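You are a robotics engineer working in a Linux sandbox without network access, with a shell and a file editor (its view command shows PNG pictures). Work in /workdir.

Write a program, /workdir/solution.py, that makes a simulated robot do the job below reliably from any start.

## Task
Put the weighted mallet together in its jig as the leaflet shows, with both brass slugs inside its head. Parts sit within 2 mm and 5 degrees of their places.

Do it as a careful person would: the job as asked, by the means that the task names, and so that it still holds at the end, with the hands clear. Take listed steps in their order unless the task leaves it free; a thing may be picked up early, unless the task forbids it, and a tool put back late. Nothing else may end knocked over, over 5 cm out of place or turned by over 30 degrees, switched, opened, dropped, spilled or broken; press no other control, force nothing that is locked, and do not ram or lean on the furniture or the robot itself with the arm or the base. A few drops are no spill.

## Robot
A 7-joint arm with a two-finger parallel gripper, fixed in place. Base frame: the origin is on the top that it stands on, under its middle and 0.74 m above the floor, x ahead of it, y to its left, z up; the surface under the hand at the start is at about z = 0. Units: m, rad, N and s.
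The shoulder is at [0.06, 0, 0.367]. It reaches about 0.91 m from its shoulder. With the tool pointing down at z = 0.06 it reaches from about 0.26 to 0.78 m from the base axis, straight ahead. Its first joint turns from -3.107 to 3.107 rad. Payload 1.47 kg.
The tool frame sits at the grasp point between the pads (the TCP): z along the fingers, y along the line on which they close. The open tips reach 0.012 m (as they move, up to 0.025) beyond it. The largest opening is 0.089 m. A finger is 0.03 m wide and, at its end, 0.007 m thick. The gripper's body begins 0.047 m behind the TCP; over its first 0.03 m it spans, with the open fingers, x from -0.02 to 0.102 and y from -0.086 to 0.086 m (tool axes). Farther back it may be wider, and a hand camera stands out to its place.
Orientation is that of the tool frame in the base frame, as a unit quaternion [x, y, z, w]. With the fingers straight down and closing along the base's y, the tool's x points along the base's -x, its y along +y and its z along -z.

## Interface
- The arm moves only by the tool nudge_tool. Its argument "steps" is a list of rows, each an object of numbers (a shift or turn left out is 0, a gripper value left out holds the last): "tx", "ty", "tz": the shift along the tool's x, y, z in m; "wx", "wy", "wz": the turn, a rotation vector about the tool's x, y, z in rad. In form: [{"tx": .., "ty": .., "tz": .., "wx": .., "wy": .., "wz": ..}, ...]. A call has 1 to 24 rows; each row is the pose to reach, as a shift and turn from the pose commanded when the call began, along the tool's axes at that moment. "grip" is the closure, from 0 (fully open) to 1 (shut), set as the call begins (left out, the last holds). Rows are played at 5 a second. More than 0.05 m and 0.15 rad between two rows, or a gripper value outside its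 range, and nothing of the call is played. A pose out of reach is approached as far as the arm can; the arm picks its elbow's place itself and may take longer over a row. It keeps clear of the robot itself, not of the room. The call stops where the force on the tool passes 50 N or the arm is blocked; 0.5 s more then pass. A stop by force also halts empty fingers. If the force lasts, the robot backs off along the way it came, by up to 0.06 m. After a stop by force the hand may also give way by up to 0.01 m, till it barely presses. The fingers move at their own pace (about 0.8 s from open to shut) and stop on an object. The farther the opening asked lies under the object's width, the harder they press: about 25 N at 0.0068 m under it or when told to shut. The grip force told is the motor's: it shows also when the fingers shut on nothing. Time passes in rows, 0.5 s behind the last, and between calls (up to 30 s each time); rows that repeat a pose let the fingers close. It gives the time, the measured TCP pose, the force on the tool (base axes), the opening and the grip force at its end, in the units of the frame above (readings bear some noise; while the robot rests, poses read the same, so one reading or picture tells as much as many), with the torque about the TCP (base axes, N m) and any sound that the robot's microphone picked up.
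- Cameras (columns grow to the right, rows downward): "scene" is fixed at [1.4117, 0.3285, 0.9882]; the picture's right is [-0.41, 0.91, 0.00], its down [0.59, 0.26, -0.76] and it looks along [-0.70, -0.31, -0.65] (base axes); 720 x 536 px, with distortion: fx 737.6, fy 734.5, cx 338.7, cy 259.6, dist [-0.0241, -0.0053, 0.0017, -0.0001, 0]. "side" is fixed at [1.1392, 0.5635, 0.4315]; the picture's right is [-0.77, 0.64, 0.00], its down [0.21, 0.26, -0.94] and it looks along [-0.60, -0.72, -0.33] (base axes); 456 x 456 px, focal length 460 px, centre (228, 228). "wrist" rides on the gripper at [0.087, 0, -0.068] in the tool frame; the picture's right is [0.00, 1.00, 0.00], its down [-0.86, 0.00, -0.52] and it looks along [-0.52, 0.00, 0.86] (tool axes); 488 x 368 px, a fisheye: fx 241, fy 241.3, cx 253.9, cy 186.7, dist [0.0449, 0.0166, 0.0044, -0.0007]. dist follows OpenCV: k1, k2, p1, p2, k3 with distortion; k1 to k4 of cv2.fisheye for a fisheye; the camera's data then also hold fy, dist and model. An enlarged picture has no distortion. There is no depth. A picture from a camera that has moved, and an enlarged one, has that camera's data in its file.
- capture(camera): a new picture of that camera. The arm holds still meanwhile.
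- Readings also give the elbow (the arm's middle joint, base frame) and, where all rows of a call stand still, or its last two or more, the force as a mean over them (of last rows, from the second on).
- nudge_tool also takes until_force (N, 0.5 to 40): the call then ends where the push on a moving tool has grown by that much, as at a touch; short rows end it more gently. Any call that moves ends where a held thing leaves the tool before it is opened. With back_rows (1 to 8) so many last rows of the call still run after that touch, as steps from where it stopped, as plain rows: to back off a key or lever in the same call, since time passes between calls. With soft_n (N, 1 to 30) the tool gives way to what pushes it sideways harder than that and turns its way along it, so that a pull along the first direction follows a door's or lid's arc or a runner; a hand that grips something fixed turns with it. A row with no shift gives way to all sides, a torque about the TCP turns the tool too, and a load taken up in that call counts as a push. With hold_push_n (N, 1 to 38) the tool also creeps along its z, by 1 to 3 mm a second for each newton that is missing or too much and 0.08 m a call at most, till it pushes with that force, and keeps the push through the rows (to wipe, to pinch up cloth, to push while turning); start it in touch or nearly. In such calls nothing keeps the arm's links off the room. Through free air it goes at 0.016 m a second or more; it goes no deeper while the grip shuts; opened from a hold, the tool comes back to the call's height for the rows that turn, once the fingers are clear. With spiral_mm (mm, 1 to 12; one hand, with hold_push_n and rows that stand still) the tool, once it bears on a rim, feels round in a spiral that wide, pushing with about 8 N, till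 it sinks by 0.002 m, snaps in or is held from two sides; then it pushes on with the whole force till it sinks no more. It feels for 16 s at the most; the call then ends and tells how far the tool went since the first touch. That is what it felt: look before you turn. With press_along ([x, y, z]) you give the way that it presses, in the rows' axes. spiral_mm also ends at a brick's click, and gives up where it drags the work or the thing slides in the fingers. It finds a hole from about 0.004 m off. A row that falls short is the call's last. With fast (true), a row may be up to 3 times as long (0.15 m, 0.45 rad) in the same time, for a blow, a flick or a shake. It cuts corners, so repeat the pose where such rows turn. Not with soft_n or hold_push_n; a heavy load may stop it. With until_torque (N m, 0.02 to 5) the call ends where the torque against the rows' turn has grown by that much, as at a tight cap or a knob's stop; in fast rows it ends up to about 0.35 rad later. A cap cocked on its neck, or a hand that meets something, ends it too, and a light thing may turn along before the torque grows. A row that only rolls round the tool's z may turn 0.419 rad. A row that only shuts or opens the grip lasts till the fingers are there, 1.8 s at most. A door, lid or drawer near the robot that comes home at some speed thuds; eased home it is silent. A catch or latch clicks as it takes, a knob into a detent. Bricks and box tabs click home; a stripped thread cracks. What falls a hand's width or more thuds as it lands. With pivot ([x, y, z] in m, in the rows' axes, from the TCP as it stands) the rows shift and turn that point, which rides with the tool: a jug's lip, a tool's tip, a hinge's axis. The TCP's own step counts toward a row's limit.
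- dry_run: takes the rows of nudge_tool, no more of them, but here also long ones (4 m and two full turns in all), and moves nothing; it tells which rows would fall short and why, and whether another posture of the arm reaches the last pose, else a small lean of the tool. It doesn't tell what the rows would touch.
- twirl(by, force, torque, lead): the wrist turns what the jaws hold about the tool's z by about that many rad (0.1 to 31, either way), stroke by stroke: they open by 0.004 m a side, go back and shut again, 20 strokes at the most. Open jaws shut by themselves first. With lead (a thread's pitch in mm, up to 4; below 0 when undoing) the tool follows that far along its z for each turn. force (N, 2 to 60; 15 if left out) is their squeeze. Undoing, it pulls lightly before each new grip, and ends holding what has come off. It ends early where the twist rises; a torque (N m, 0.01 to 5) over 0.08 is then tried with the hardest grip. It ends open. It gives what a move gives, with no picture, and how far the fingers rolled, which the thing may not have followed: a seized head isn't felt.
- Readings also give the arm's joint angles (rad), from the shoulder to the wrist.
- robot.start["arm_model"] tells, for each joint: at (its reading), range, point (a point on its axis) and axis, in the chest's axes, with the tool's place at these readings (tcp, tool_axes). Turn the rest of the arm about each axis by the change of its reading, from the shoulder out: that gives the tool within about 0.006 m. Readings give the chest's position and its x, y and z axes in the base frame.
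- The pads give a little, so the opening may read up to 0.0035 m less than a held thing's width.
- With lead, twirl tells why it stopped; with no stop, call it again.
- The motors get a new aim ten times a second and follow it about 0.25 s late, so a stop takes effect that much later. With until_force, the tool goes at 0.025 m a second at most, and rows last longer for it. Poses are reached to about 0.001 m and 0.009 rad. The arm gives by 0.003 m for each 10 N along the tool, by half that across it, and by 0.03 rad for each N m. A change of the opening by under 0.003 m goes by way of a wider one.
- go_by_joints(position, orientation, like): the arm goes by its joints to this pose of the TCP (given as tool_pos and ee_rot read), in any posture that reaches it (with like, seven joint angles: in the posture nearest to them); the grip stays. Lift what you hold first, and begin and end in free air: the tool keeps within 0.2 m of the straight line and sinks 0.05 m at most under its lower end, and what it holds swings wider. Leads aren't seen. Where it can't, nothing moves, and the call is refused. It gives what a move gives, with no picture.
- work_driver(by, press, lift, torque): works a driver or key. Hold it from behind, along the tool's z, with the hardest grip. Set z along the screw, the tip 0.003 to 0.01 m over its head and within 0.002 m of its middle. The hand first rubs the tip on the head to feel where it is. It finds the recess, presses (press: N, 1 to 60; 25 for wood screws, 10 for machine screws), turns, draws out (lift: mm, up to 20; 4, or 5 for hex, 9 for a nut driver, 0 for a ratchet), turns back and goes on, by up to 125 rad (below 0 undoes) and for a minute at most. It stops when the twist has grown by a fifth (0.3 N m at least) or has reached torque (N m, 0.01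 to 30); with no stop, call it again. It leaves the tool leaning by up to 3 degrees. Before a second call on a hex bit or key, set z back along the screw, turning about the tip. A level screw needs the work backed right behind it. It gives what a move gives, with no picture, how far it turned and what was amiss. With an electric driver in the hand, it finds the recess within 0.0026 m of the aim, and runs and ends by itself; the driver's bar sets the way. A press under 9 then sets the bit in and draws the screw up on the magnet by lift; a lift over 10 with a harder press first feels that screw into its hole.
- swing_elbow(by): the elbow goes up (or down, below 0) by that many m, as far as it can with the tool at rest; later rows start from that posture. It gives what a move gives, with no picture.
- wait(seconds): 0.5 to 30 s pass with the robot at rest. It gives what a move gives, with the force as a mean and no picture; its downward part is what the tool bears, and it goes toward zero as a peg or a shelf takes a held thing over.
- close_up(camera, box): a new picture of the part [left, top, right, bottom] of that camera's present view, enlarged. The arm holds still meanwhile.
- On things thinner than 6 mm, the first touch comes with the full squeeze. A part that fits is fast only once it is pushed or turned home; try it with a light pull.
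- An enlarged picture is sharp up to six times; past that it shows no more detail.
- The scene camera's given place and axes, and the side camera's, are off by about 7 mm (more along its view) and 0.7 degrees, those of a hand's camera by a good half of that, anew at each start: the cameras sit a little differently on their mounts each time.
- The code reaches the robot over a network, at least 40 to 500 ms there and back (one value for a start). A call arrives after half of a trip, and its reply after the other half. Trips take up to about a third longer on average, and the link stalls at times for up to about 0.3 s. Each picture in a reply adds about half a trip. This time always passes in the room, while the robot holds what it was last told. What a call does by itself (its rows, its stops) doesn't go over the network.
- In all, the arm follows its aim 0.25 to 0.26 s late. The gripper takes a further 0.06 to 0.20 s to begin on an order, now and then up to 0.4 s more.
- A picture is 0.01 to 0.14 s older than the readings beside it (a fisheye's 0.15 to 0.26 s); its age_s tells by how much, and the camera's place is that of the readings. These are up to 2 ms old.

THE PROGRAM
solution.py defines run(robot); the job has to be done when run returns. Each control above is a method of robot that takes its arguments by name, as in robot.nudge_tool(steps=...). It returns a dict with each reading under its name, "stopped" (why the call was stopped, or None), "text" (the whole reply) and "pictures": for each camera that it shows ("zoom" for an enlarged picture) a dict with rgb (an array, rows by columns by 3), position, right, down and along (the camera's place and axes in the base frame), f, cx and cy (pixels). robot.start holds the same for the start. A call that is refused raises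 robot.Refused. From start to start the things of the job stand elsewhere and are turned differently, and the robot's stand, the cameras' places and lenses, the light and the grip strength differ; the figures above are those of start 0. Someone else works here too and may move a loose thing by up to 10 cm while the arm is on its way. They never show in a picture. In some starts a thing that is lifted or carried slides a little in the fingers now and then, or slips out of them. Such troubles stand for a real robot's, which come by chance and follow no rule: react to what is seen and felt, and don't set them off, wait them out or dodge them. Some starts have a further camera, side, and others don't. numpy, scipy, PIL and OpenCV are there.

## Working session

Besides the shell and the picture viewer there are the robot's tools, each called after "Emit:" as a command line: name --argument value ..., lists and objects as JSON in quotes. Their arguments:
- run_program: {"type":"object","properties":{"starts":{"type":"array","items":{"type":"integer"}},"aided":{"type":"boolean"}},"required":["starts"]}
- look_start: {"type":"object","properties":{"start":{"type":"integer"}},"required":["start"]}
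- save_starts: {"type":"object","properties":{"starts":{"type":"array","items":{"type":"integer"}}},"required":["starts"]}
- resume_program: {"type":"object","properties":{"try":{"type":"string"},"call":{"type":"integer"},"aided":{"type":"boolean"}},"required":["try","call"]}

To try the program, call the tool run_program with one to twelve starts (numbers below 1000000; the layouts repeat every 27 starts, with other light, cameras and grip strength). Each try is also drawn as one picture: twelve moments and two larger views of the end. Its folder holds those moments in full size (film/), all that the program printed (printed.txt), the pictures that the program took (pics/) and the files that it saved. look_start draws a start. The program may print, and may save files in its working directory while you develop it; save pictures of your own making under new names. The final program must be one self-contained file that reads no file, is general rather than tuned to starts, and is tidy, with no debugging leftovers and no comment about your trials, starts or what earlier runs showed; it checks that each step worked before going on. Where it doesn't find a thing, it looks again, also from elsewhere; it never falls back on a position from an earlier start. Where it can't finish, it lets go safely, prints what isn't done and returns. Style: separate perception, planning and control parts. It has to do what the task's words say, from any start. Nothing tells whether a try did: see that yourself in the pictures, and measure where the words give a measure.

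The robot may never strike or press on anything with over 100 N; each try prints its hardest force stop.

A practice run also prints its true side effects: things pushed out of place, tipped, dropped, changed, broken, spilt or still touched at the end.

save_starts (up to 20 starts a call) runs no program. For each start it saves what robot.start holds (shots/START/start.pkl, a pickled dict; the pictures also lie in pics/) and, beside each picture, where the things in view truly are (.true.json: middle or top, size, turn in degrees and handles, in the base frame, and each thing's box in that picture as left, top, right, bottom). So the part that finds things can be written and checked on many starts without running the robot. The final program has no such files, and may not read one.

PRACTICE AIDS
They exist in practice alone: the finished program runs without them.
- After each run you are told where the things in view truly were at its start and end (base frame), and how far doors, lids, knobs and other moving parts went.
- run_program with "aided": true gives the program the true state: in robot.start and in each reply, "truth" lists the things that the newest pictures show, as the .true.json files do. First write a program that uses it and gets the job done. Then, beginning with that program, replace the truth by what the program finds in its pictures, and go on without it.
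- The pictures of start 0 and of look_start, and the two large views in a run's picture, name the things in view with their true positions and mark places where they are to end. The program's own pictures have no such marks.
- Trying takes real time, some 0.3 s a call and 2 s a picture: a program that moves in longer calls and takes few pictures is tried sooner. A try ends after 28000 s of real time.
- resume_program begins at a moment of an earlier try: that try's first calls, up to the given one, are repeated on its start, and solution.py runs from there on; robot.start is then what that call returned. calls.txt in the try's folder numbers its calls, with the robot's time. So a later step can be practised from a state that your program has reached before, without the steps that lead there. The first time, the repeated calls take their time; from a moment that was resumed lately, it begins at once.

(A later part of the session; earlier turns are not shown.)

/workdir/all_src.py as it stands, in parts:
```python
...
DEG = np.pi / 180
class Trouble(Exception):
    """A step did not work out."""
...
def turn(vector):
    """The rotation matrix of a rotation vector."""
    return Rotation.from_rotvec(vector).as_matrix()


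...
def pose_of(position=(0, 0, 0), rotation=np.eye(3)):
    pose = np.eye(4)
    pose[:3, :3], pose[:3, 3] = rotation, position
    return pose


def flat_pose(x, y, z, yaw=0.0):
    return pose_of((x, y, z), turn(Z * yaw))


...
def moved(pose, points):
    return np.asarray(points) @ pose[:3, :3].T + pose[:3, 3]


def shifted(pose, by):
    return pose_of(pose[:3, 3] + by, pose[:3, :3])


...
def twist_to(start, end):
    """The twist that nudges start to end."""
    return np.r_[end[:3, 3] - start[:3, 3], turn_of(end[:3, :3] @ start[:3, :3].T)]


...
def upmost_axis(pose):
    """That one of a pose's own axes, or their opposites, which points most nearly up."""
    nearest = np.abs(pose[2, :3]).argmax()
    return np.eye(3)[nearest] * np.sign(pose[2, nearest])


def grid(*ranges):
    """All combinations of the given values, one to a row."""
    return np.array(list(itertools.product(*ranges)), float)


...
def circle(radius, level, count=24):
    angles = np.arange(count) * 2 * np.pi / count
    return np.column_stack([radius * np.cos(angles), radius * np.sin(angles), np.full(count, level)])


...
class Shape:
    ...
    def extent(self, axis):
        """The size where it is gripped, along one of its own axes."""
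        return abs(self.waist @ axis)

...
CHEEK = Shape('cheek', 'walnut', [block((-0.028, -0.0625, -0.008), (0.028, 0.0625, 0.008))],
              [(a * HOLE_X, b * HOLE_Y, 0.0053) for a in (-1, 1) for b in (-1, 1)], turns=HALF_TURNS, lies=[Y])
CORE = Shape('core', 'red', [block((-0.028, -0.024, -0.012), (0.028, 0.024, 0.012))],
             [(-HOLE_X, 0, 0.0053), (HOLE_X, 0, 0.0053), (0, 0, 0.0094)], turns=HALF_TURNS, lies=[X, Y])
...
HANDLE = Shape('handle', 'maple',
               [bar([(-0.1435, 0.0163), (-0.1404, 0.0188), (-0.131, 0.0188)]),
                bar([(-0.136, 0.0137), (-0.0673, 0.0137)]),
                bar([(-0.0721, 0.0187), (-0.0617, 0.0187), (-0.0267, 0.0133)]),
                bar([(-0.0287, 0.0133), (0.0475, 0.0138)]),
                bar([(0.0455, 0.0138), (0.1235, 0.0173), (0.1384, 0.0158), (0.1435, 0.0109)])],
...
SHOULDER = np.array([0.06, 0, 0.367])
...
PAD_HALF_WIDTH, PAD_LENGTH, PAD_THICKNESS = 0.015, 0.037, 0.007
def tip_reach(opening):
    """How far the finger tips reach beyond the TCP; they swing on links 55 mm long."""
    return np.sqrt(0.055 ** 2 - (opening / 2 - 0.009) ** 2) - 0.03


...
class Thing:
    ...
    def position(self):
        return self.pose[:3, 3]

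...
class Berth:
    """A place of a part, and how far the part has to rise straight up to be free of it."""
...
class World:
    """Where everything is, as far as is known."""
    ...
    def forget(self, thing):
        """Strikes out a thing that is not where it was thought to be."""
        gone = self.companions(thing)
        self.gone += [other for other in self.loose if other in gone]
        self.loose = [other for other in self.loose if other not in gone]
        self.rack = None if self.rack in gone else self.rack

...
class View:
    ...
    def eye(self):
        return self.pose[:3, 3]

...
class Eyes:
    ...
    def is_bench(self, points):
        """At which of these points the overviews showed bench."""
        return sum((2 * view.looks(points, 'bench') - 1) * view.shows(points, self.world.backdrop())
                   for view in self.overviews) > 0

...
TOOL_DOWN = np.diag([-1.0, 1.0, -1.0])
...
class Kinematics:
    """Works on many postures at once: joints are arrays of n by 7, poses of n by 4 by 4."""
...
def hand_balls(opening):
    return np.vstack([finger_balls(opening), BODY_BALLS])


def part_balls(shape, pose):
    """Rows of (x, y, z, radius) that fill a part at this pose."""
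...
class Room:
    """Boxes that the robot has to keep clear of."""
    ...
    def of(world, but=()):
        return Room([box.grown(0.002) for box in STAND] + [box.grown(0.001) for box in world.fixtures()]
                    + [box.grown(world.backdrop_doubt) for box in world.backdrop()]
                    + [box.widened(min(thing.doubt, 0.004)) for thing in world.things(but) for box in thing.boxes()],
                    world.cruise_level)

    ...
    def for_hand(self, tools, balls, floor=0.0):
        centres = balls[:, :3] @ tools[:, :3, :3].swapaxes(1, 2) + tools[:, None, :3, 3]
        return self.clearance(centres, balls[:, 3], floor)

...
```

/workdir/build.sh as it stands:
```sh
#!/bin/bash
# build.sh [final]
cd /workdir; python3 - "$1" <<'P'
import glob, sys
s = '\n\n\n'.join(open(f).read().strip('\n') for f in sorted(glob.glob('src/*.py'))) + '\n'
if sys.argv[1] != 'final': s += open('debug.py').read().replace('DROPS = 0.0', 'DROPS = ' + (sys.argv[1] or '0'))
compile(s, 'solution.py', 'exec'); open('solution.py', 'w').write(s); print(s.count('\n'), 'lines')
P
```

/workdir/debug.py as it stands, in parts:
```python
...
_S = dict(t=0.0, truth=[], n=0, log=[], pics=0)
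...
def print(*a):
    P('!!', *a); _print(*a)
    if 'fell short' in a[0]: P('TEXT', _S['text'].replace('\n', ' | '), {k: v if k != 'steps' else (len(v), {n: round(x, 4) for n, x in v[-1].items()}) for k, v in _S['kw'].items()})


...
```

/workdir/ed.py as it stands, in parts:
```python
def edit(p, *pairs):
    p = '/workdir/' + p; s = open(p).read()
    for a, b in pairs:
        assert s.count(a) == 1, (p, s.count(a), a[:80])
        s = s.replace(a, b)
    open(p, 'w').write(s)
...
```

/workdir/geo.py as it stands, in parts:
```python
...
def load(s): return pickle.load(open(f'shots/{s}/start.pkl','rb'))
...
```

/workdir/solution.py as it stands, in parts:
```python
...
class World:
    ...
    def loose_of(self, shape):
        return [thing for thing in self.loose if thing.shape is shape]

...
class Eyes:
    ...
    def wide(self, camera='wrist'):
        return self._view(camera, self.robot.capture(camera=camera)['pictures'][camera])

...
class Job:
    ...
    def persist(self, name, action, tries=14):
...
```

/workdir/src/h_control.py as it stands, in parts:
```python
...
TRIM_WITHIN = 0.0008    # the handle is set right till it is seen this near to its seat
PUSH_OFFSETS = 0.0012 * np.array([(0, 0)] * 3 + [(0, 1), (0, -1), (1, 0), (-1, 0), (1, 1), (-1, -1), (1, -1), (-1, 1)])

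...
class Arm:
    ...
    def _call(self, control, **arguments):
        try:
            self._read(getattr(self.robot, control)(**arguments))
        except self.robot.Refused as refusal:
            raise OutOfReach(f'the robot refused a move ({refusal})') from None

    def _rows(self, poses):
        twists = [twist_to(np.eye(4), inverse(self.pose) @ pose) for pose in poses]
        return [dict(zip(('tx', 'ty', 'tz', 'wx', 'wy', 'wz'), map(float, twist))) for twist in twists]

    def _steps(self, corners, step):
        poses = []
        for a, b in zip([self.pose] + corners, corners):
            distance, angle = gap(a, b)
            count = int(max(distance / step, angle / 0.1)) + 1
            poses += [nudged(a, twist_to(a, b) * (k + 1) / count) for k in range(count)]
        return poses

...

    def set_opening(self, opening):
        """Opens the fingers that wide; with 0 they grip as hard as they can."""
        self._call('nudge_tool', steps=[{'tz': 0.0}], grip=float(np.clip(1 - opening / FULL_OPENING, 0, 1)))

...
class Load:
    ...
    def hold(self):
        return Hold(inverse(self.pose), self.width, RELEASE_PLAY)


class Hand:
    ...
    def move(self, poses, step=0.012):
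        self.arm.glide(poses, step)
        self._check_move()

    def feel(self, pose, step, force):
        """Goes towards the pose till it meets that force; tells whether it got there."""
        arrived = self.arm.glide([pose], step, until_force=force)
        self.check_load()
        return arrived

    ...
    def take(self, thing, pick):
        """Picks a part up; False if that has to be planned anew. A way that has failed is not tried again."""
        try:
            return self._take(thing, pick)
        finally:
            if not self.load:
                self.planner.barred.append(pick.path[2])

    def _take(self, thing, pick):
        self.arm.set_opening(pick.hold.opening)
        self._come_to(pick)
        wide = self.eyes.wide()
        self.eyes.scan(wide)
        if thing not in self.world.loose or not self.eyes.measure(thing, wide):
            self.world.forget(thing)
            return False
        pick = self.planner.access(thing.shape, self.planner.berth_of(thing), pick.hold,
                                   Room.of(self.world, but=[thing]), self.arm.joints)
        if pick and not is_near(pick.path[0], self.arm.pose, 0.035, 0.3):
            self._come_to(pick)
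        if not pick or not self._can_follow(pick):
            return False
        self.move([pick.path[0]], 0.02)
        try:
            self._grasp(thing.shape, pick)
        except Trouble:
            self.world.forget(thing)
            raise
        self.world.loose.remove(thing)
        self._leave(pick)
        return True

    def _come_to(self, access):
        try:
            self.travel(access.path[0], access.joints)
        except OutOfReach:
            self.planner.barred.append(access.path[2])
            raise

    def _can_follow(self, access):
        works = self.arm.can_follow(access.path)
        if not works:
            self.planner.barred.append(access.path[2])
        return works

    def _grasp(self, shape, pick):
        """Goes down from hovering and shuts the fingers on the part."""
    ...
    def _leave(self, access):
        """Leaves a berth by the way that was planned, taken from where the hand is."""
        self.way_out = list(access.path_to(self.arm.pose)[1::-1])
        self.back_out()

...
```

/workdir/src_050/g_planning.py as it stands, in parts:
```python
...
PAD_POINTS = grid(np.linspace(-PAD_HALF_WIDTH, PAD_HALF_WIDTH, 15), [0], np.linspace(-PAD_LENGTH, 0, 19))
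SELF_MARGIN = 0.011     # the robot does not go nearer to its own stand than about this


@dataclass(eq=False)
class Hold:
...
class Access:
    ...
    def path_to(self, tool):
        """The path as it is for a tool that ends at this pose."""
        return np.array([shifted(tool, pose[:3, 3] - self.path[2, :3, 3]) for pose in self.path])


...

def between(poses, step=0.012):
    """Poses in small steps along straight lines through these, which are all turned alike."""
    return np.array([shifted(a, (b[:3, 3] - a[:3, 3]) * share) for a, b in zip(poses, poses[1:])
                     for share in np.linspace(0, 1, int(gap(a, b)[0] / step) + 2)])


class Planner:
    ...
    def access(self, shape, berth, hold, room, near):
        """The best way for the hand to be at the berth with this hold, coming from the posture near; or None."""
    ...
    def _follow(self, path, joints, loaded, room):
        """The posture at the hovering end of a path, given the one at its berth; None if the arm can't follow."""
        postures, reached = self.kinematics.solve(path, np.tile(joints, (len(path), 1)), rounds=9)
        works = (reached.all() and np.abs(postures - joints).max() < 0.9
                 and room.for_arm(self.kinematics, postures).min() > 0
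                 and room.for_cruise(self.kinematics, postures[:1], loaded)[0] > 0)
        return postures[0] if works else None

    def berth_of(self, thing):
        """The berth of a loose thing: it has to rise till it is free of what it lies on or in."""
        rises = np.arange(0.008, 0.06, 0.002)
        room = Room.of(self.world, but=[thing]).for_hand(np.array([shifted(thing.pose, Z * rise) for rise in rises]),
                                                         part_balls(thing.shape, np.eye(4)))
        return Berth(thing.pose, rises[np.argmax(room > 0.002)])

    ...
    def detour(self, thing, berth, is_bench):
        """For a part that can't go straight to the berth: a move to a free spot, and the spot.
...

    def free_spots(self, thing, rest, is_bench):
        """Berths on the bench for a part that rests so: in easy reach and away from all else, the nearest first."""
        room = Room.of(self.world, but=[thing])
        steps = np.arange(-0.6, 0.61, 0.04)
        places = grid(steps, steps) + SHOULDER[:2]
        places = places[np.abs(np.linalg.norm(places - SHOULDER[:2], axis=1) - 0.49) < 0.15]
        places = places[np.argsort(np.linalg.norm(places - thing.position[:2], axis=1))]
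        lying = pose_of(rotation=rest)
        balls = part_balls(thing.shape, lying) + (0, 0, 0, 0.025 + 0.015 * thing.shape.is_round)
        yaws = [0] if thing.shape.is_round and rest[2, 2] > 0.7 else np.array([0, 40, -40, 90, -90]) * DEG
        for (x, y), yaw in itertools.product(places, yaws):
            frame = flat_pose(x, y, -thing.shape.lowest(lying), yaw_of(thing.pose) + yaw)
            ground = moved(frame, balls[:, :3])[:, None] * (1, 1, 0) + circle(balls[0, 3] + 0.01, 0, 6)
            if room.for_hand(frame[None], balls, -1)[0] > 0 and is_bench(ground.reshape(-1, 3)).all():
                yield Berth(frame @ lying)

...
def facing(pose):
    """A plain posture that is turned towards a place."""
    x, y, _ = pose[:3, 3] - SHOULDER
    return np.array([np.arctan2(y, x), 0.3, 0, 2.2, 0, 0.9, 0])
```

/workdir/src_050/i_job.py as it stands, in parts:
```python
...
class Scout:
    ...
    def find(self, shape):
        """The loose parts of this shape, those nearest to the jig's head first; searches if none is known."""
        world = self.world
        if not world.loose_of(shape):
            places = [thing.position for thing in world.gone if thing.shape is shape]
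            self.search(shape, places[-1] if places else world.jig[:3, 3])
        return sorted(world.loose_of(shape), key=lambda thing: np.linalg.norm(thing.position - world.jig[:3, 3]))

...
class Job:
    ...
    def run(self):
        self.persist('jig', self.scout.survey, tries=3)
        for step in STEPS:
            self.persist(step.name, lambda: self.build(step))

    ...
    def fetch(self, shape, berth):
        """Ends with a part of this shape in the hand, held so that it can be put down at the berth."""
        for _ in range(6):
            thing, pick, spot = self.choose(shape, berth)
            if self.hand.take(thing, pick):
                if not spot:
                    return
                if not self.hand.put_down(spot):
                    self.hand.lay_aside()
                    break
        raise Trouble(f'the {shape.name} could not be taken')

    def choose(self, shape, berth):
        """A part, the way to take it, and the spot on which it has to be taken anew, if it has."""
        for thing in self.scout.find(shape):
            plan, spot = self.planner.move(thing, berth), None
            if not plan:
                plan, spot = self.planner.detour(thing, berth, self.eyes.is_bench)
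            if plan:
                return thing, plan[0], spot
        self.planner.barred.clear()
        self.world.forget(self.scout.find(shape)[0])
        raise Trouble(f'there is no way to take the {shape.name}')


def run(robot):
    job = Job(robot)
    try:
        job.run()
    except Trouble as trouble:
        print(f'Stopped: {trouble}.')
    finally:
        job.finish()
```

```bash
cd /workdir && cp -r src src_052 && python3 - <<'P'
from ed import edit
edit('src/g_planning.py',
("""SELF_MARGIN = 0.011     # the robot does not go nearer to its own stand than about this
""",
"""SELF_MARGIN = 0.011     # the robot does not go nearer to its own stand than about this
EASY_REACH = 0.49
"""),
("""def between(poses, step=0.012):
""",
'''def presses_on(shape, pose):
    """Holds of no width: the tips of the shut fingers on a part's top, leaning away from the arm; the best first."""
    up = upmost_axis(pose)
    along = np.eye(3)[np.argmax(shape.size * (1 - np.abs(up)))]
    presses = []
    for share, tilt, aside, side in grid((0, 0.2, -0.2, 0.35, -0.35), range(10, 61, 10), (0, 40, -40), (0, 180)):
        rotation = (pose[:3, :3].T @ turn(Z * (facing(pose)[0] + aside * DEG)) @ turn(-Y * tilt * DEG)
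                    @ TOOL_DOWN @ turn(Z * side * DEG))
        corners = grid((-PAD_HALF_WIDTH, PAD_HALF_WIDTH), [0], [tip_reach(0)]) @ rotation.T
        place = (up / 2 + along * share) * shape.size - corners[np.argmin(corners @ up)]
        presses.append(Hold(pose_of(place, rotation), 0.0, 0.0, (tilt / 30) ** 2 + 8 * abs(share) + abs(aside) / 40))
    return sorted(presses, key=lambda hold: hold.cost)


def off_easy_reach(places):
    """How much nearer to the arm or farther from it these places are than is easiest for it."""
    return np.abs(np.linalg.norm(places[..., :2] - SHOULDER[:2], axis=-1) - EASY_REACH)


def between(poses, step=0.012):
'''),
("""    def free_spots(self, thing, rest, is_bench):
""",
'''    def drag(self, thing, is_bench):
        """For a part that the fingers can't get round: the way to press on it, and the spot to slide it to."""
        shape, room, source = thing.shape, Room.of(self.world, but=[thing]), self.berth_of(thing)
        shifts, hand = [] if shape.is_round else self._free_shifts(thing, room, is_bench), hand_balls(0)
        presses = (self.access(shape, source, hold, room, facing(thing.pose)) for hold in presses_on(shape, thing.pose))
        best, lowest = (None, None), np.inf
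        for press in itertools.islice(filter(None, presses), 8 if shifts else 0):
            for shift in shifts:
                cost = press.hold.cost + press.cost + 30 * off_easy_reach(thing.position + shift)
                way_out = press.path_to(shifted(press.path[2], shift))
                if (cost < lowest and room.for_hand(between([*way_out, press.path[2]]), hand).min() > 0
                        and self._follow(way_out, press.joints, hand, room) is not None):
                    best, lowest = (press, Berth(shifted(thing.pose, shift))), cost
        return best

    def _free_shifts(self, thing, room, is_bench):
        """Level shifts that take a part towards an easy reach, over free bench; the most helpful first."""
        shifts = np.vstack([circle(length, 0) for length in (0.03, 0.06, 0.09, 0.12)])
        gains = off_easy_reach(thing.position) - off_easy_reach(thing.position + shifts)
        balls = part_balls(thing.shape, np.eye(4))

        def is_free(shift):
            poses = between([thing.pose, shifted(thing.pose, shift)])
            margins = np.minimum(np.linspace(0, 0.3 * np.linalg.norm(shift), len(poses)), 0.012)
            return (np.all(room.for_hand(poses, balls, -1) >= margins - 0.003)
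                    and is_bench(moved(poses[-1], balls[:, :3]) * (1, 1, 0)).mean() > 0.5)

        return [shifts[k] for k in np.argsort(-gains) if gains[k] > 0.015 and is_free(shifts[k])]

    def free_spots(self, thing, rest, is_bench):
'''),
("""        places = places[np.abs(np.linalg.norm(places - SHOULDER[:2], axis=1) - 0.49) < 0.15]
""",
"""        places = places[off_easy_reach(places) < 0.15]
"""))
edit('src/h_control.py',
("""PUSH_OFFSETS =""", """DRAG_FORCE = 5
PUSH_OFFSETS ="""),
('''    def set_opening(self, opening):
''',
'''    def rub_to(self, pose, force):
        """Goes to the pose on its level, pushing down with that force all the way."""
        poses = [self.pose] * 3 + self._steps([pose], 0.008) + [pose]
        self._call('nudge_tool', steps=self._rows(poses), hold_push_n=force, press_along=(-self.pose[2, :3]).tolist())

    def set_opening(self, opening):
'''),
('''    def _take(self, thing, pick):
        self.arm.set_opening(pick.hold.opening)
''',
'''    def _take(self, thing, pick):
        pick = self._hover_over(thing, pick)
        if not pick:
            return False
        try:
            self._grasp(thing.shape, pick)
        except Trouble:
            self.world.forget(thing)
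            raise
        self.world.loose.remove(thing)
        self._leave(pick)
        return True

    def drag(self, thing, press, spot):
        """Slides a part over the bench to the spot, with the tips of the shut fingers pressed on its top."""
        shift = spot.pose[:3, 3] - thing.position
        try:
            way = self._hover_over(thing, press)
        finally:
            self.planner.barred.append(press.path[2])
        if not way:
            return
        self.way_out = list(way.path[1::-1])
        self.world.forget(thing)
        if not self.feel(way.path[1], 0.006, 4) or self.feel(shifted(way.path[2], -Z * 0.01), 0.002, DRAG_FORCE / 2):
            raise Trouble(f'the fingers did not come down on the {thing.shape.name}')
        self.arm.rub_to(shifted(self.arm.pose, shift), DRAG_FORCE)
        thing.pose = shifted(thing.pose, (self.arm.pose - way.path[2])[:3, 3] * (1, 1, 0))
        self._leave(way)

    def _hover_over(self, thing, pick):
        """Goes over a part and measures it; gives the access as it then is, or None."""
        self.arm.set_opening(pick.hold.opening)
'''),
('''            self.world.forget(thing)
            return False
        pick = self.planner.access(''',
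'''            self.world.forget(thing)
            return None
        pick = self.planner.access('''),
('''        if not pick or not self._can_follow(pick):
            return False
        self.move([pick.path[0]], 0.02)
        try:
            self._grasp(thing.shape, pick)
        except Trouble:
            self.world.forget(thing)
            raise
        self.world.loose.remove(thing)
        self._leave(pick)
        return True
''',
'''        if not pick or not self._can_follow(pick):
            return None
        self.move([pick.path[0]], 0.02)
        return pick
'''))
edit('src/i_job.py',
('''            if self.hand.take(thing, pick):
                if not spot:''',
'''            if not pick.hold.width:
                self.hand.drag(thing, pick, spot)
            elif self.hand.take(thing, pick):
                if not spot:'''),
('''        """A part, the way to take it, and the spot on which it has to be taken anew, if it has."""
        for thing in self.scout.find(shape):
''',
'''        """A part, the way to take or drag it, and the spot on which it has to be taken anew, if it has."""
        things = self.scout.find(shape)
        for thing in things:
'''),
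('''        self.planner.barred.clear()
        self.world.forget(self.scout.find(shape)[0])
''',
'''        for thing in things:
            press, spot = self.planner.drag(thing, self.eyes.is_bench)
            if press:
                return thing, press, spot
        self.planner.barred.clear()
        self.world.forget(things[0])
'''))
P
cat > t_drag.py <<'P'
from t_plan import *
st = load(8); K = Kinematics(st)
for shape in (CORE, CHEEK, HANDLE):
    if shape.name not in sys.argv: continue
    for r in (0.79, 0.83, 0.86, 0.88, 0.90, 0.93):
        line = f'{shape.name} {r}:'; t0 = time.time()
        for yaw in (0, 20, 45, 70, 90):
            W = World(); W.cruise_level = 0.072; W.jig = flat_pose(0.3, -0.4, 0, 0); th = Thing(shape, flat_pose(0.06 + r, 0, shape.size[2] / 2, yaw * DEG), 0.001); W.loose = [th]
            P = Planner(K, W); a, spot = P.drag(th, lambda p: np.ones(len(p), bool))
            line += f' | {tilt(a):.0f} cam{a.path[2][2,0]:+.1f} d{(spot.pose[:2,3]-th.position[:2]).round(2)} c{a.hold.cost:.1f}+{a.cost:.1f}' if a else ' | -'
        print(line, 't %.1f' % ((time.time() - t0) / 5), flush=True)
P
python3 t_drag.py cheek core handle
```

```text
core 0.79: | 30 cam+0.5 d[-0.12  0.  ] c1.0+0.7 | 30 cam+0.5 d[-0.12  0.  ] c1.0+0.7 | 30 cam+0.5 d[-0.12  0.  ] c1.0+0.7 | 30 cam+0.5 d[-0.12  0.  ] c1.0+0.7 | 30 cam+0.5 d[-0.12  0.  ] c1.0+0.7 t 0.6
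core 0.83: | 40 cam+0.6 d[-0.12  0.  ] c1.8+1.0 | 40 cam+0.6 d[-0.12  0.  ] c1.8+1.0 | 40 cam+0.6 d[-0.12  0.  ] c1.8+1.0 | 40 cam+0.6 d[-0.12  0.  ] c1.8+1.0 | 40 cam+0.6 d[-0.12  0.  ] c1.8+1.0 t 1.0
core 0.86: | 40 cam+0.6 d[-0.12  0.  ] c4.6+1.4 | 40 cam+0.6 d[-0.12  0.  ] c4.6+1.4 | 50 cam+0.8 d[-0.12  0.  ] c4.4+1.7 | 50 cam+0.8 d[-0.12  0.  ] c4.4+1.7 | - t 1.8
core 0.88: | - | - | - | - | - t 1.0
core 0.9: | - | - | - | - | - t 0.5
core 0.93: | - | - | - | - | - t 0.3
cheek 0.79: | 30 cam+0.5 d[-0.12  0.  ] c1.0+0.7 | 30 cam+0.5 d[-0.12  0.  ] c1.0+0.7 | 30 cam+0.5 d[-0.12  0.  ] c1.0+0.7 | 30 cam+0.5 d[-0.12  0.  ] c1.0+0.7 | 30 cam+0.5 d[-0.12  0.  ] c1.0+0.7 t 0.6
cheek 0.83: | 40 cam+0.6 d[-0.12  0.  ] c1.8+1.1 | 40 cam+0.6 d[-0.12  0.  ] c1.8+1.1 | 40 cam+0.6 d[-0.12  0.  ] c1.8+1.1 | 40 cam+0.6 d[-0.12  0.  ] c1.8+1.1 | 40 cam+0.6 d[-0.12  0.  ] c1.8+1.1 t 0.9
cheek 0.86: | - | 50 cam+0.8 d[-0.12  0.  ] c4.4+1.8 | 40 cam+0.6 d[-0.12  0.  ] c3.4+1.7 | 40 cam+0.6 d[-0.12  0.  ] c3.4+1.3 | 40 cam+0.6 d[-0.12  0.  ] c3.4+1.2 t 0.9
cheek 0.88: | - | - | 50 cam+0.8 d[-0.12  0.  ] c5.6+1.7 | 40 cam+0.6 d[-0.12  0.  ] c4.6+1.4 | 40 cam+0.6 d[-0.12  0.  ] c4.6+1.3 t 0.9
cheek 0.9: | - | - | - | - | - t 0.5
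cheek 0.93: | - | - | - | - | - t 0.3
handle 0.79: | 30 cam+0.5 d[-0.12  0.  ] c1.0+0.7 | 30 cam+0.5 d[-0.12  0.  ] c1.0+0.7 | 30 cam+0.5 d[-0.12  0.  ] c1.0+0.7 | 30 cam+0.5 d[-0.12  0.  ] c1.0+0.7 | 30 cam+0.5 d[-0.12  0.  ] c1.0+0.7 t 0.7
handle 0.83: | 40 cam+0.6 d[-0.12  0.  ] c1.8+1.0 | 40 cam+0.6 d[-0.12  0.  ] c1.8+1.0 | 40 cam+0.6 d[-0.12  0.  ] c1.8+1.0 | 40 cam+0.6 d[-0.12  0.  ] c1.8+1.0 | 40 cam+0.6 d[-0.12  0.  ] c1.8+1.0 t 0.9
handle 0.86: | 30 cam+0.5 d[-0.12  0.  ] c2.6+0.9 | 30 cam+0.5 d[-0.12  0.  ] c2.6+1.0 | 40 cam+0.6 d[-0.12  0.  ] c3.4+0.8 | 40 cam+0.6 d[-0.12  0.  ] c3.4+1.5 | - t 1.2
handle 0.88: | 40 cam+0.6 d[-0.12  0.  ] c3.4+0.8 | 40 cam+0.6 d[-0.12  0.  ] c3.4+0.9 | 40 cam+0.6 d[-0.12  0.  ] c3.4+1.4 | 50 cam-0.8 d[-0.12  0.  ] c5.6+1.4 | - t 0.9
handle 0.9: | 30 cam+0.5 d[-0.12  0.  ] c3.8+0.9 | 30 cam+0.5 d[-0.12  0.  ] c3.8+1.0 | 40 cam+0.6 d[-0.12  0.  ] c4.6+1.1 | - | - t 1.0
handle 0.93: | 40 cam+0.6 d[-0.12  0.  ] c4.6+1.0 | 40 cam+0.6 d[-0.12  0.  ] c4.6+1.2 | - | - | - t 0.7
```

```bash
cd /workdir && cat > exp_drag.py <<'P'

def _exp(robot):
    job = Job(robot); job.persist('jig', job.scout.survey, tries=3)
    w, hand = job.world, job.hand
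    thing = max(w.loose_of(CHEEK), key=lambda t: np.linalg.norm(t.position))
    for force in (5,):
        press, spot = job.planner.drag(thing, job.eyes.is_bench)
        P('plan', thing.position * 1e3, spot.pose[:3, 3] * 1e3, press.hold.cost)
        old = hand.arm.rub_to
        def rub(pose, f):
            P('before', hand.arm.pose[:3, 3] * 1e3, hand.arm.force); job.eyes.wide('scene'); old(pose, f); P('after', hand.arm.pose[:3, 3] * 1e3, hand.arm.force, _S['text']); job.eyes.wide('scene')
        hand.arm.rub_to = rub
        hand.drag(thing, press, spot)
        job.eyes.wide()
        P([(t['centre'], t['yaw']) for t in _S['truth'] if 'cheek' in t['name']])
_run = _exp
P
./build.sh 0 && cat exp_drag.py >> solution.py
```

```text
2716 lines
```

Emit:
run_program --starts '[21,25]' --aided true

```text
start 21: the program ran to its end; ended at 79 s after 54 calls; force stops 0; side effects: none; picture: runs/053_start21/film.png
truly, at the start (base frame, m): mallet cheek middle [0.399, 0.421, 0.008], turned -54.0 degrees; mallet cheek middle [0.859, 0.222, 0.008], turned -127.0 degrees; mallet core middle [0.732, 0.393, 0.012], turned -28.0 degrees; brass slug middle [0.351, 0.096, 0.012], turned -17.0 degrees; mallet core middle [0.712, 0.237, 0.012], turned 113.0 degrees; brass slug middle [0.46, 0.092, 0.012], turned 122.0 degrees; maple dowel middle [0.198, 0.313, 0.033], turned 141.0 degrees; maple dowel middle [0.165, 0.339, 0.033], turned 141.0 degrees; maple dowel middle [0.132, 0.365, 0.033], turned 141.0 degrees; maple dowel middle [0.099, 0.392, 0.033], turned 141.0 degrees; mallet handle middle [0.765, 0.053, 0.012], turned -151.0 degrees; dowel rack middle [0.148, 0.352, 0.011], turned 141.0 degrees
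truly, at the end (base frame, m): mallet cheek middle [0.399, 0.421, 0.008], turned -54.0 degrees; mallet cheek middle [0.797, 0.285, 0.008], turned -127.0 degrees; mallet core middle [0.732, 0.393, 0.012], turned -28.0 degrees; brass slug middle [0.351, 0.096, 0.012], turned -17.0 degrees; mallet core middle [0.712, 0.237, 0.012], turned 113.0 degrees; brass slug middle [0.46, 0.092, 0.012], turned 122.0 degrees; maple dowel middle [0.198, 0.313, 0.033], turned 141.0 degrees; maple dowel middle [0.165, 0.339, 0.033], turned 141.0 degrees; maple dowel middle [0.132, 0.365, 0.033], turned 141.0 degrees; maple dowel middle [0.099, 0.392, 0.033], turned 141.0 degrees; mallet handle middle [0.765, 0.053, 0.012], turned -151.0 degrees

start 25: the program ran to its end; ended at 84 s after 56 calls; force stops 0; side effects: none; picture: runs/053_start25/film.png
truly, at the start (base frame, m): mallet cheek middle [0.811, 0.302, 0.008], turned -126.0 degrees; mallet cheek middle [0.728, 0.118, 0.008], turned 149.0 degrees; mallet core middle [0.557, 0.274, 0.012], turned 104.0 degrees; brass slug middle [0.082, 0.253, 0.012], turned 117.0 degrees; mallet core middle [0.868, 0.131, 0.012], turned 159.0 degrees; brass slug middle [0.193, 0.152, 0.012], turned 127.0 degrees; maple dowel middle [0.292, 0.288, 0.033], turned 177.0 degrees; maple dowel middle [0.25, 0.291, 0.033], turned 177.0 degrees; maple dowel middle [0.208, 0.293, 0.033], turned 177.0 degrees; maple dowel middle [0.166, 0.295, 0.033], turned 177.0 degrees; mallet handle middle [0.774, -0.066, 0.012], turned -160.0 degrees; dowel rack middle [0.229, 0.292, 0.011], turned 177.0 degrees; mallet leaflet middle [0.372, -0.19, 0.133], turned -179.0 degrees
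truly, at the end (base frame, m): mallet cheek middle [0.695, 0.271, 0.008], turned -126.0 degrees; mallet cheek middle [0.728, 0.118, 0.008], turned 149.0 degrees; mallet core middle [0.557, 0.274, 0.012], turned 104.0 degrees; brass slug middle [0.082, 0.253, 0.012], turned 117.0 degrees; mallet core middle [0.868, 0.131, 0.012], turned 159.0 degrees; brass slug middle [0.193, 0.152, 0.012], turned 127.0 degrees; maple dowel middle [0.292, 0.288, 0.033], turned 177.0 degrees; maple dowel middle [0.25, 0.291, 0.033], turned 177.0 degrees; maple dowel middle [0.208, 0.293, 0.033], turned 177.0 degrees; maple dowel middle [0.166, 0.295, 0.033], turned 177.0 degrees; mallet handle middle [0.774, -0.066, 0.012], turned -160.0 degrees
```

```bash
cd /workdir && for s in 21 25; do sed -n '/plan/,$p' runs/053_start$s/dbg.txt | cut -c1-260; done; python3 - <<'P'
import glob, cv2, numpy as np
ims=[]
for s in (21,25):
    f=sorted(glob.glob(f'/workdir/runs/053_start{s}/pics/*_scene.png'))[-2:]
    ims.append(np.hstack([cv2.resize(cv2.imread(p),(600,447)) for p in f]))
cv2.imwrite('/workdir/v/drag.png', np.vstack(ims))
P
```

```text
[40 56s] plan [860.9 222.1   8. ] [797.3 285.7   8. ] 1.7777777777777777
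[45 63s]   measure True sup 1.00 n 264 e [-1.   0.1 -0. ]
[49 71s]    stop nudge_tool stopped in row 6: the force on the tool changed by as much as was asked; the commanded pose now lies on the row's line, as far along as the tool got F [-0.2, 1.3, 0.2]
[49 71s] before [854.2 221.5  44.2] [-0.2  1.3  0.2]
[51 75s] after [793.  284.5  44.2] [ 2.9 -0.4  4.3] time: 75.3
tool_pos: [0.793, 0.2845, 0.0442]
ee_rot: [0.93, 0.124, 0.342, -0.045]
ft_force: [2.9, -0.4, 4.3]
torque: [-0.03, -0.06, -0.01]
gripper_width: 0.0
grip_force: 21.3
joint angles: [0.473, 1.278, -0.147, 1.199, 0.033, -0.024, 0.182]
elbow: [0.3284, 0.1294, 0.4026]
joints allow a turn about the tool's z of: [3.665, -4.014]
chest position: [0.0, 0.0, 0.3669]
chest axes: [[1.0, 0.0, 0.0001], [0.0, 1.0, 0.0], [-0.0001, 0.0, 1.0]]
[54 78s] [([0.399, 0.421, 0.008], -54.0), ([0.797, 0.285, 0.008], -127.0)]
[54 78s] end real 117 cpu 25
[41 58s] plan [810.9 301.5   8. ] [695.  270.5   8. ] 1.0
[47 68s]   measure True sup 0.81 n 293 e [-0.5 -0.1 -0. ]
[51 76s]    stop nudge_tool stopped in row 6: the force on the tool changed by as much as was asked; the commanded pose now lies on the row's line, as far along as the tool got F [-0.6, -0.6, -1.0]
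[51 76s] before [811.4 302.6  44.4] [-0.6 -0.6 -1. ]
[53 81s] after [697.2 272.2  44.4] [0.8 0.3 3.9] time: 80.9
tool_pos: [0.6972, 0.2722, 0.0444]
ee_rot: [0.947, 0.185, 0.258, -0.05]
ft_force: [0.8, 0.3, 3.9]
torque: [0.01, -0.03, 0.01]
gripper_width: 0.0
grip_force: 18.0
joint angles: [0.419, 0.986, -0.017, 1.667, -0.01, -0.045, 0.037]
elbow: [0.3128, 0.1114, 0.4852]
joints allow a turn about the tool's z of: [4.014, -4.014]
chest position: [-0.0, 0.0002, 0.367]
chest axes: [[1.0, 0.0, 0.0001], [0.0, 1.0, 0.0], [-0.0001, 0.0, 1.0]]
[56 84s] [([0.695, 0.271, 0.008], -126.0), ([0.728, 0.118, 0.008], 149.0)]
[56 84s] end real 125 cpu 28
```

View /workdir/v/drag.png

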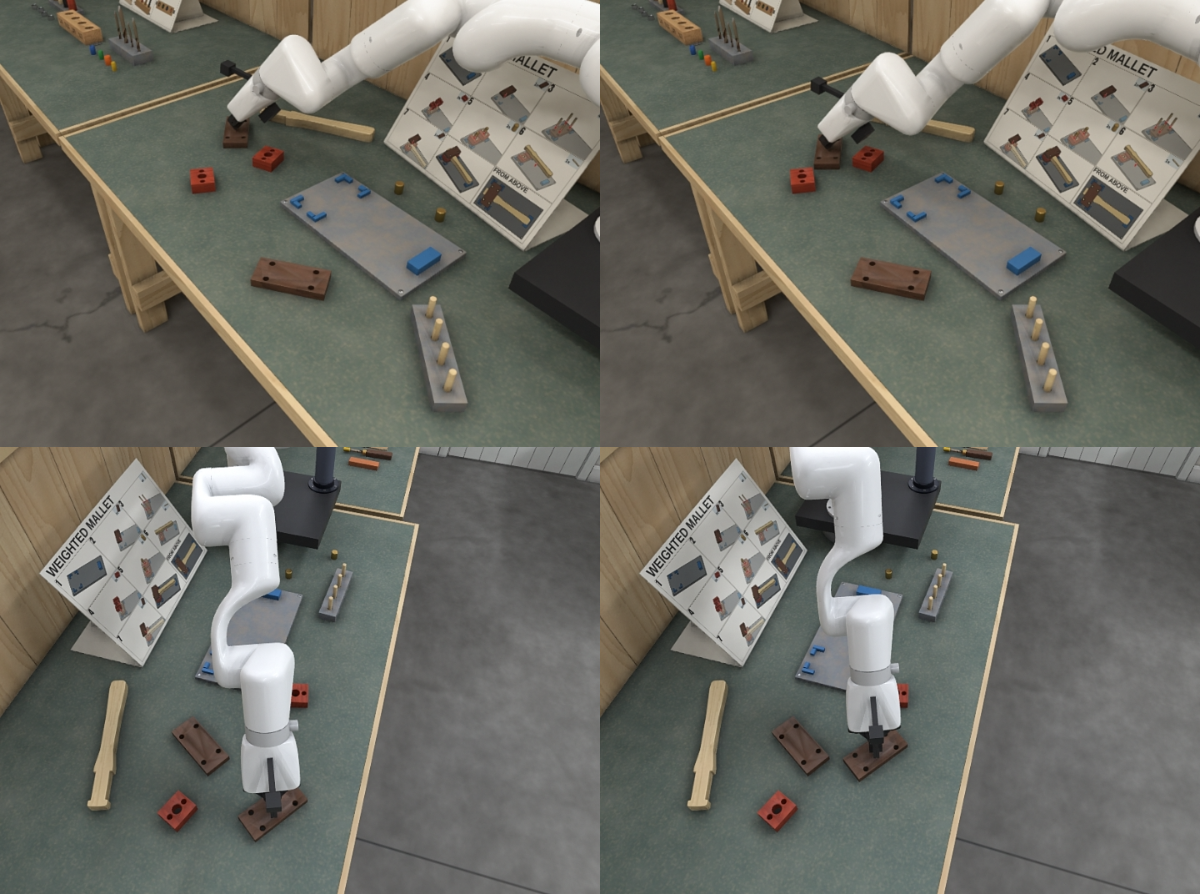

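```bash
cd /workdir && cat > t_moves.py <<'P'
import pickle, glob, numpy as np
seen=set()
for f in sorted(glob.glob('runs/0[2345]*_start*/log.pkl')):
    try: L=pickle.load(open(f,'rb'))
    except Exception: continue
    txt=open(f.replace('log.pkl','dbg.txt')).read()
    if 'DROP' in txt: continue
    s=int(f.split('start')[1].split('/')[0])
    ms=[e for e in L if e['tag']=='measure' and e['truth']]
    # a part measured at one place, and later measured at another with no load in between
    lines=txt.split('\n')
    for k,l in enumerate(lines):
        if ' scan ' in l and ' -' in l and '+' in l or ('did not close' in l) or ('met something' in l):
            pass
    places={}
    for e in L:
        for t in e['truth']:
            n=t['name'].split()[-1]
            if n in('cheek','core','slug','handle','rack') and t['centre'][2]<0.0125:
                places.setdefault(n,[])
                if all(np.linalg.norm(np.array(t['centre'])-p[0])>0.012 for p in places[n]): places[n].append((np.array(t['centre']),t['yaw'],e['n']))
    for n,ps in places.items():
        for i,(a,ya,na) in enumerate(ps):
            for b,yb,nb in ps[i+1:]:
                d=b-a
                if nb>na and np.linalg.norm(d)<0.102 and abs((ya-yb+180)%360-180)<12 and (s,n) not in seen:
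                    seen.add((s,n)); r=lambda p: np.hypot(p[0]-0.06,p[1])
                    print(s,n,a[:2],'d %.3f'%np.linalg.norm(d),'dir rel radial %4.0f'%((np.degrees(np.arctan2(d[1],d[0])-np.arctan2(a[1],a[0]))+180)%360-180),'r %.3f -> %.3f'%(r(a),r(b)),'yaw',ya,yb)
P
python3 t_moves.py
```

```text
36 handle [0.345 0.32 ] d 0.099 dir rel radial   43 r 0.429 -> 0.511 yaw 2.0 7.0
16 slug [ 0.245 -0.01 ] d 0.088 dir rel radial  -40 r 0.185 -> 0.259 yaw -33.0 -29.0
32 core [0.674 0.371] d 0.081 dir rel radial  166 r 0.717 -> 0.641 yaw 150.0 147.0
54 slug [0.176 0.063] d 0.086 dir rel radial -117 r 0.132 -> 0.107 yaw 96.0 96.0
66 slug [ 0.164 -0.161] d 0.030 dir rel radial  -16 r 0.192 -> 0.222 yaw -62.0 -71.0
60 core [0.705 0.362] d 0.090 dir rel radial  116 r 0.740 -> 0.708 yaw -123.0 -133.0
63 core [0.653 0.132] d 0.097 dir rel radial  -30 r 0.608 -> 0.692 yaw -178.0 -170.0
73 cheek [ 0.383 -0.577] d 0.056 dir rel radial   26 r 0.661 -> 0.710 yaw -179.0 179.0
81 slug [ 0.302 -0.272] d 0.014 dir rel radial -138 r 0.364 -> 0.355 yaw 56.0 56.0
88 slug [ 0.149 -0.118] d 0.059 dir rel radial  127 r 0.148 -> 0.108 yaw -174.0 -169.0
89 handle [0.685 0.134] d 0.079 dir rel radial -152 r 0.639 -> 0.570 yaw 38.0 39.0
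110 handle [ 0.591 -0.466] d 0.097 dir rel radial  -67 r 0.706 -> 0.753 yaw 124.0 121.0
119 core [0.422 0.219] d 0.064 dir rel radial -152 r 0.423 -> 0.366 yaw -80.0 -82.0
121 cheek [0.442 0.164] d 0.100 dir rel radial  -13 r 0.416 -> 0.512 yaw -121.0 -121.0
16 cheek [ 0.58  -0.174] d 0.053 dir rel radial   -4 r 0.548 -> 0.601 yaw -173.0 -166.0
85 cheek [ 0.262 -0.207] d 0.075 dir rel radial  -30 r 0.289 -> 0.360 yaw 40.0 43.0
```

```bash
cd /workdir && python3 - <<'P'
import re
from ed import edit
s = open('src/g_planning.py').read()
a, b = s.index('def presses_on('), s.index('def off_easy_reach(')
s = s[:a] + '''def presses_on(shape, pose):
    """Holds of no width: the tips of the shut fingers on a part's top, leaning one way or another; the best first."""
    up = upmost_axis(pose)
    across, along = sorted((axis * shape.waist for axis in np.eye(3) if not axis @ up), key=np.linalg.norm)
    presses = []
    for tilt, aside, roll in grid(range(10, 61, 10), (0, 40, -40, 110, -110, 180), (0, 180)) * DEG:
        rotation = pose[:3, :3].T @ turn(Z * (facing(pose)[0] + aside)) @ turn(-Y * tilt) @ TOOL_DOWN @ turn(Z * roll)
        corners = grid((-PAD_HALF_WIDTH, PAD_HALF_WIDTH), [0], [tip_reach(0)]) @ rotation.T
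        middle = up * shape.extent(up) / 2 - corners[np.argmin(corners @ up)]
        presses += [Hold(pose_of(middle + a * along + b * across, rotation), 0.0, 0.0,
                         (tilt / (30 * DEG)) ** 2 + 0.3 * abs(aside) + 8 * abs(a) + 12 * abs(b))
                    for a, b in grid((0, 0.2, -0.2, 0.35, -0.35), (0, 0.3, -0.3))]
    return sorted(presses, key=lambda hold: hold.cost)


''' + s[b:]
a, b = s.index('    def drag('), s.index('    def _free_shifts(')
s = s[:a] + '''    def drag(self, thing, is_bench):
        """For a flat part at the edge of the arm's reach: the way to press on it, and the spot to slide it to."""
        shape, room, source = thing.shape, Room.of(self.world, but=[thing]), self.berth_of(thing)
        is_flat = not shape.is_round and shape.extent(upmost_axis(thing.pose)) < 0.03
        shifts = is_flat and off_easy_reach(thing.position) > 0.2 and self._free_shifts(thing, room, is_bench)
        if not shifts:
            return None, None
        presses = (self.access(shape, source, hold, room, facing(thing.pose)) for hold in presses_on(shape, thing.pose))
        hand, best, lowest = hand_balls(0), (None, None), np.inf
        for press, shift in itertools.product(itertools.islice(filter(None, presses), 8), shifts):
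            cost = press.hold.cost + press.cost + 30 * off_easy_reach(thing.position + shift)
            way_out = press.path_to(shifted(press.path[2], shift))
            if (cost < lowest and room.for_hand(between([*way_out, press.path[2]]), hand).min() > 0
                    and self._follow(way_out, press.joints, hand, room) is not None):
                best, lowest = (press, Berth(shifted(thing.pose, shift))), cost
        return best

''' + s[b:]
open('src/g_planning.py', 'w').write(s)

s = open('src/h_control.py').read()
a, b = s.index('    def drag('), s.index('    def _hover_over(')
s = s[:a] + '''    def drag(self, thing, press, spot):
        """Slides a part over the bench to the spot, with the tips of the shut fingers pressed on its top."""
        shift, way = spot.pose[:3, 3] - thing.position, self._hover_over(thing, press)
        self.planner.barred.append(press.path[2])
        if not way:
            return
        hover, entry, touch = way.path
        self.way_out = [entry, hover]
        if not self.feel(entry, 0.006, 4) or self.feel(shifted(touch, -Z * 0.01), 0.002, DRAG_FORCE / 2):
            self.world.forget(thing)
            raise Trouble(f'the fingers did not come down on the {thing.shape.name}')
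        self.arm.rub_to(shifted(self.arm.pose, shift), DRAG_FORCE)
        thing.pose, thing.doubt = shifted(thing.pose, twist_to(touch, self.arm.pose)[:3] * (1, 1, 0)), 0.01
        self._leave(way)

''' + s[b:]
open('src/h_control.py', 'w').write(s)

s = open('src/i_job.py').read()
a, b = s.index('    def choose('), s.index('def run(robot)')
s = s[:a] + '''    def choose(self, shape, berth):
        """A part, the way to take or drag it, and the spot on which it has to be taken anew, if it has."""
        things = self.scout.find(shape)
        for thing in things:
            plan = self.planner.move(thing, berth)
            if plan:
                return thing, plan[0], None
            press, spot = self.planner.drag(thing, self.eyes.is_bench)
            if press:
                return thing, press, spot
            plan, spot = self.planner.detour(thing, berth, self.eyes.is_bench)
            if plan:
                return thing, plan[0], spot
        self.planner.barred.clear()
        self.world.forget(things[0])
        raise Trouble(f'there is no way to take the {shape.name}')


''' + s[b:]
open('src/i_job.py', 'w').write(s)
P
sed -i 's/for r in (0.79, 0.83, 0.86, 0.88, 0.90, 0.93)/for r in (0.72, 0.83, 0.86, 0.87, 0.88, 0.90)/' t_drag.py; python3 t_drag.py cheek core handle; python3 - <<'P'
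import pickle, numpy as np
f=pickle.load(open('/workdir/v/fix.pkl','rb')); print(type(f), len(f), [type(x) for x in f[0]])
P
```

```text
core 0.72: | 20 cam+0.3 d[-0.12  0.  ] c0.4+0.3 | 20 cam+0.3 d[-0.12  0.  ] c0.4+0.3 | 20 cam+0.3 d[-0.12  0.  ] c0.4+0.3 | 20 cam+0.3 d[-0.12  0.  ] c0.4+0.3 | 20 cam+0.3 d[-0.12  0.  ] c0.4+0.3 t 0.6
core 0.83: | 40 cam+0.6 d[-0.12  0.  ] c1.8+1.0 | 40 cam+0.6 d[-0.12  0.  ] c1.8+1.0 | 40 cam+0.6 d[-0.12  0.  ] c1.8+1.0 | 40 cam+0.6 d[-0.12  0.  ] c1.8+1.0 | 40 cam+0.6 d[-0.12  0.  ] c1.8+1.0 t 1.0
core 0.86: | 40 cam+0.6 d[-0.12  0.  ] c4.6+1.4 | 40 cam+0.6 d[-0.12  0.  ] c4.6+1.4 | 50 cam+0.8 d[-0.12  0.  ] c4.4+1.7 | 50 cam+0.8 d[-0.12  0.  ] c4.4+1.7 | 40 cam+0.6 d[-0.12  0.  ] c5.4+2.0 t 2.9
core 0.87: | 50 cam+0.8 d[-0.12  0.  ] c4.4+2.3 | 50 cam+0.8 d[-0.12  0.  ] c5.6+1.7 | 50 cam+0.8 d[-0.12  0.  ] c5.6+1.7 | 50 cam+0.8 d[-0.12  0.  ] c6.4+1.7 | 50 cam+0.8 d[-0.12  0.  ] c6.4+1.6 t 3.3
core 0.88: | - | 50 cam+0.8 d[-0.12  0.  ] c9.2+1.7 | 50 cam+0.8 d[-0.12  0.  ] c9.2+1.6 | - | - t 4.0
core 0.9: | - | - | - | - | - t 3.3
cheek 0.72: | 20 cam+0.3 d[-0.12  0.  ] c0.4+0.3 | 20 cam+0.3 d[-0.12  0.  ] c0.4+0.3 | 20 cam+0.3 d[-0.12  0.  ] c0.4+0.3 | 20 cam+0.3 d[-0.12  0.  ] c0.4+0.3 | 20 cam+0.3 d[-0.12  0.  ] c0.4+0.3 t 0.5
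cheek 0.83: | 40 cam+0.6 d[-0.12  0.  ] c1.8+1.1 | 40 cam+0.6 d[-0.12  0.  ] c1.8+1.1 | 40 cam+0.6 d[-0.12  0.  ] c1.8+1.1 | 40 cam+0.6 d[-0.12  0.  ] c1.8+1.1 | 40 cam+0.6 d[-0.12  0.  ] c1.8+1.1 t 1.2
cheek 0.86: | 40 cam+0.6 d[-0.12  0.  ] c5.4+1.9 | 50 cam+0.8 d[-0.12  0.  ] c4.4+1.8 | 40 cam+0.6 d[-0.12  0.  ] c3.4+1.7 | 40 cam+0.6 d[-0.12  0.  ] c3.4+1.3 | 40 cam+0.6 d[-0.12  0.  ] c3.4+1.2 t 2.0
cheek 0.87: | 50 cam+0.8 d[-0.12  0.  ] c6.4+1.8 | 50 cam+0.8 d[-0.12  0.  ] c5.6+2.3 | 40 cam+0.6 d[-0.12  0.  ] c4.6+1.5 | 40 cam+0.6 d[-0.12  0.  ] c4.6+1.0 | 40 cam+0.6 d[-0.12  0.  ] c4.6+1.0 t 1.8
cheek 0.88: | - | 50 cam+0.8 d[-0.12  0.  ] c8.0+2.3 | 50 cam+0.8 d[-0.12  0.  ] c5.6+1.7 | 40 cam+0.6 d[-0.12  0.  ] c4.6+1.4 | 40 cam+0.6 d[-0.12  0.  ] c4.6+1.3 t 2.8
cheek 0.9: | - | - | - | 50 cam+0.8 d[-0.12  0.  ] c9.2+1.8 | - t 2.4
handle 0.72: | 20 cam+0.3 d[-0.12  0.  ] c0.4+0.3 | 20 cam+0.3 d[-0.12  0.  ] c0.4+0.3 | 20 cam+0.3 d[-0.12  0.  ] c0.4+0.3 | 20 cam+0.3 d[-0.12  0.  ] c0.4+0.3 | 20 cam+0.3 d[-0.12  0.  ] c0.4+0.3 t 0.4
handle 0.83: | 40 cam+0.6 d[-0.12  0.  ] c1.8+1.0 | 40 cam+0.6 d[-0.12  0.  ] c1.8+1.0 | 40 cam+0.6 d[-0.12  0.  ] c1.8+1.0 | 40 cam+0.6 d[-0.12  0.  ] c1.8+1.0 | 40 cam+0.6 d[-0.12  0.  ] c1.8+1.0 t 1.0
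handle 0.86: | 30 cam+0.5 d[-0.12  0.  ] c2.6+0.9 | 30 cam+0.5 d[-0.12  0.  ] c2.6+1.0 | 40 cam+0.6 d[-0.12  0.  ] c3.4+0.8 | 40 cam+0.6 d[-0.12  0.  ] c3.4+1.5 | 50 cam+0.8 d[-0.12  0.  ] c6.4+1.7 t 1.6
handle 0.87: | 30 cam+0.5 d[-0.12  0.  ] c2.6+1.2 | 30 cam+0.5 d[-0.12  0.  ] c2.6+1.4 | 40 cam+0.6 d[-0.12  0.  ] c3.4+1.0 | 40 cam+0.6 d[-0.12  0.  ] c4.6+1.5 | - t 1.8
handle 0.88: | 40 cam+0.6 d[-0.12  0.  ] c3.4+0.8 | 40 cam+0.6 d[-0.12  0.  ] c3.4+0.9 | 40 cam+0.6 d[-0.12  0.  ] c3.4+1.4 | 50 cam-0.8 d[-0.12  0.  ] c5.6+1.4 | - t 1.8
handle 0.9: | 30 cam+0.5 d[-0.12  0.  ] c3.8+0.9 | 30 cam+0.5 d[-0.12  0.  ] c3.8+1.0 | 40 cam+0.6 d[-0.12  0.  ] c4.6+1.1 | - | - t 1.9
<class 'dict'> 20 [<class 'numpy.ndarray'>, <class 'numpy.ndarray'>, <class 'numpy.ndarray'>]
```

Emit:
save_starts --starts '[20,21,22,23,24,25,26]'

```text
shots/20: start.pkl, pics/000_scene.true.json, pics/000_wrist.true.json, pics/000_side.true.json
shots/21: start.pkl, pics/000_scene.true.json, pics/000_wrist.true.json, pics/000_side.true.json
shots/22: start.pkl, pics/000_scene.true.json, pics/000_wrist.true.json, pics/000_side.true.json
shots/23: start.pkl, pics/000_scene.true.json, pics/000_wrist.true.json, pics/000_side.true.json
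shots/24: start.pkl, pics/000_scene.true.json, pics/000_wrist.true.json, pics/000_side.true.json
shots/25: start.pkl, pics/000_scene.true.json, pics/000_wrist.true.json, pics/000_side.true.json
shots/26: start.pkl, pics/000_scene.true.json, pics/000_wrist.true.json, pics/000_side.true.json
```

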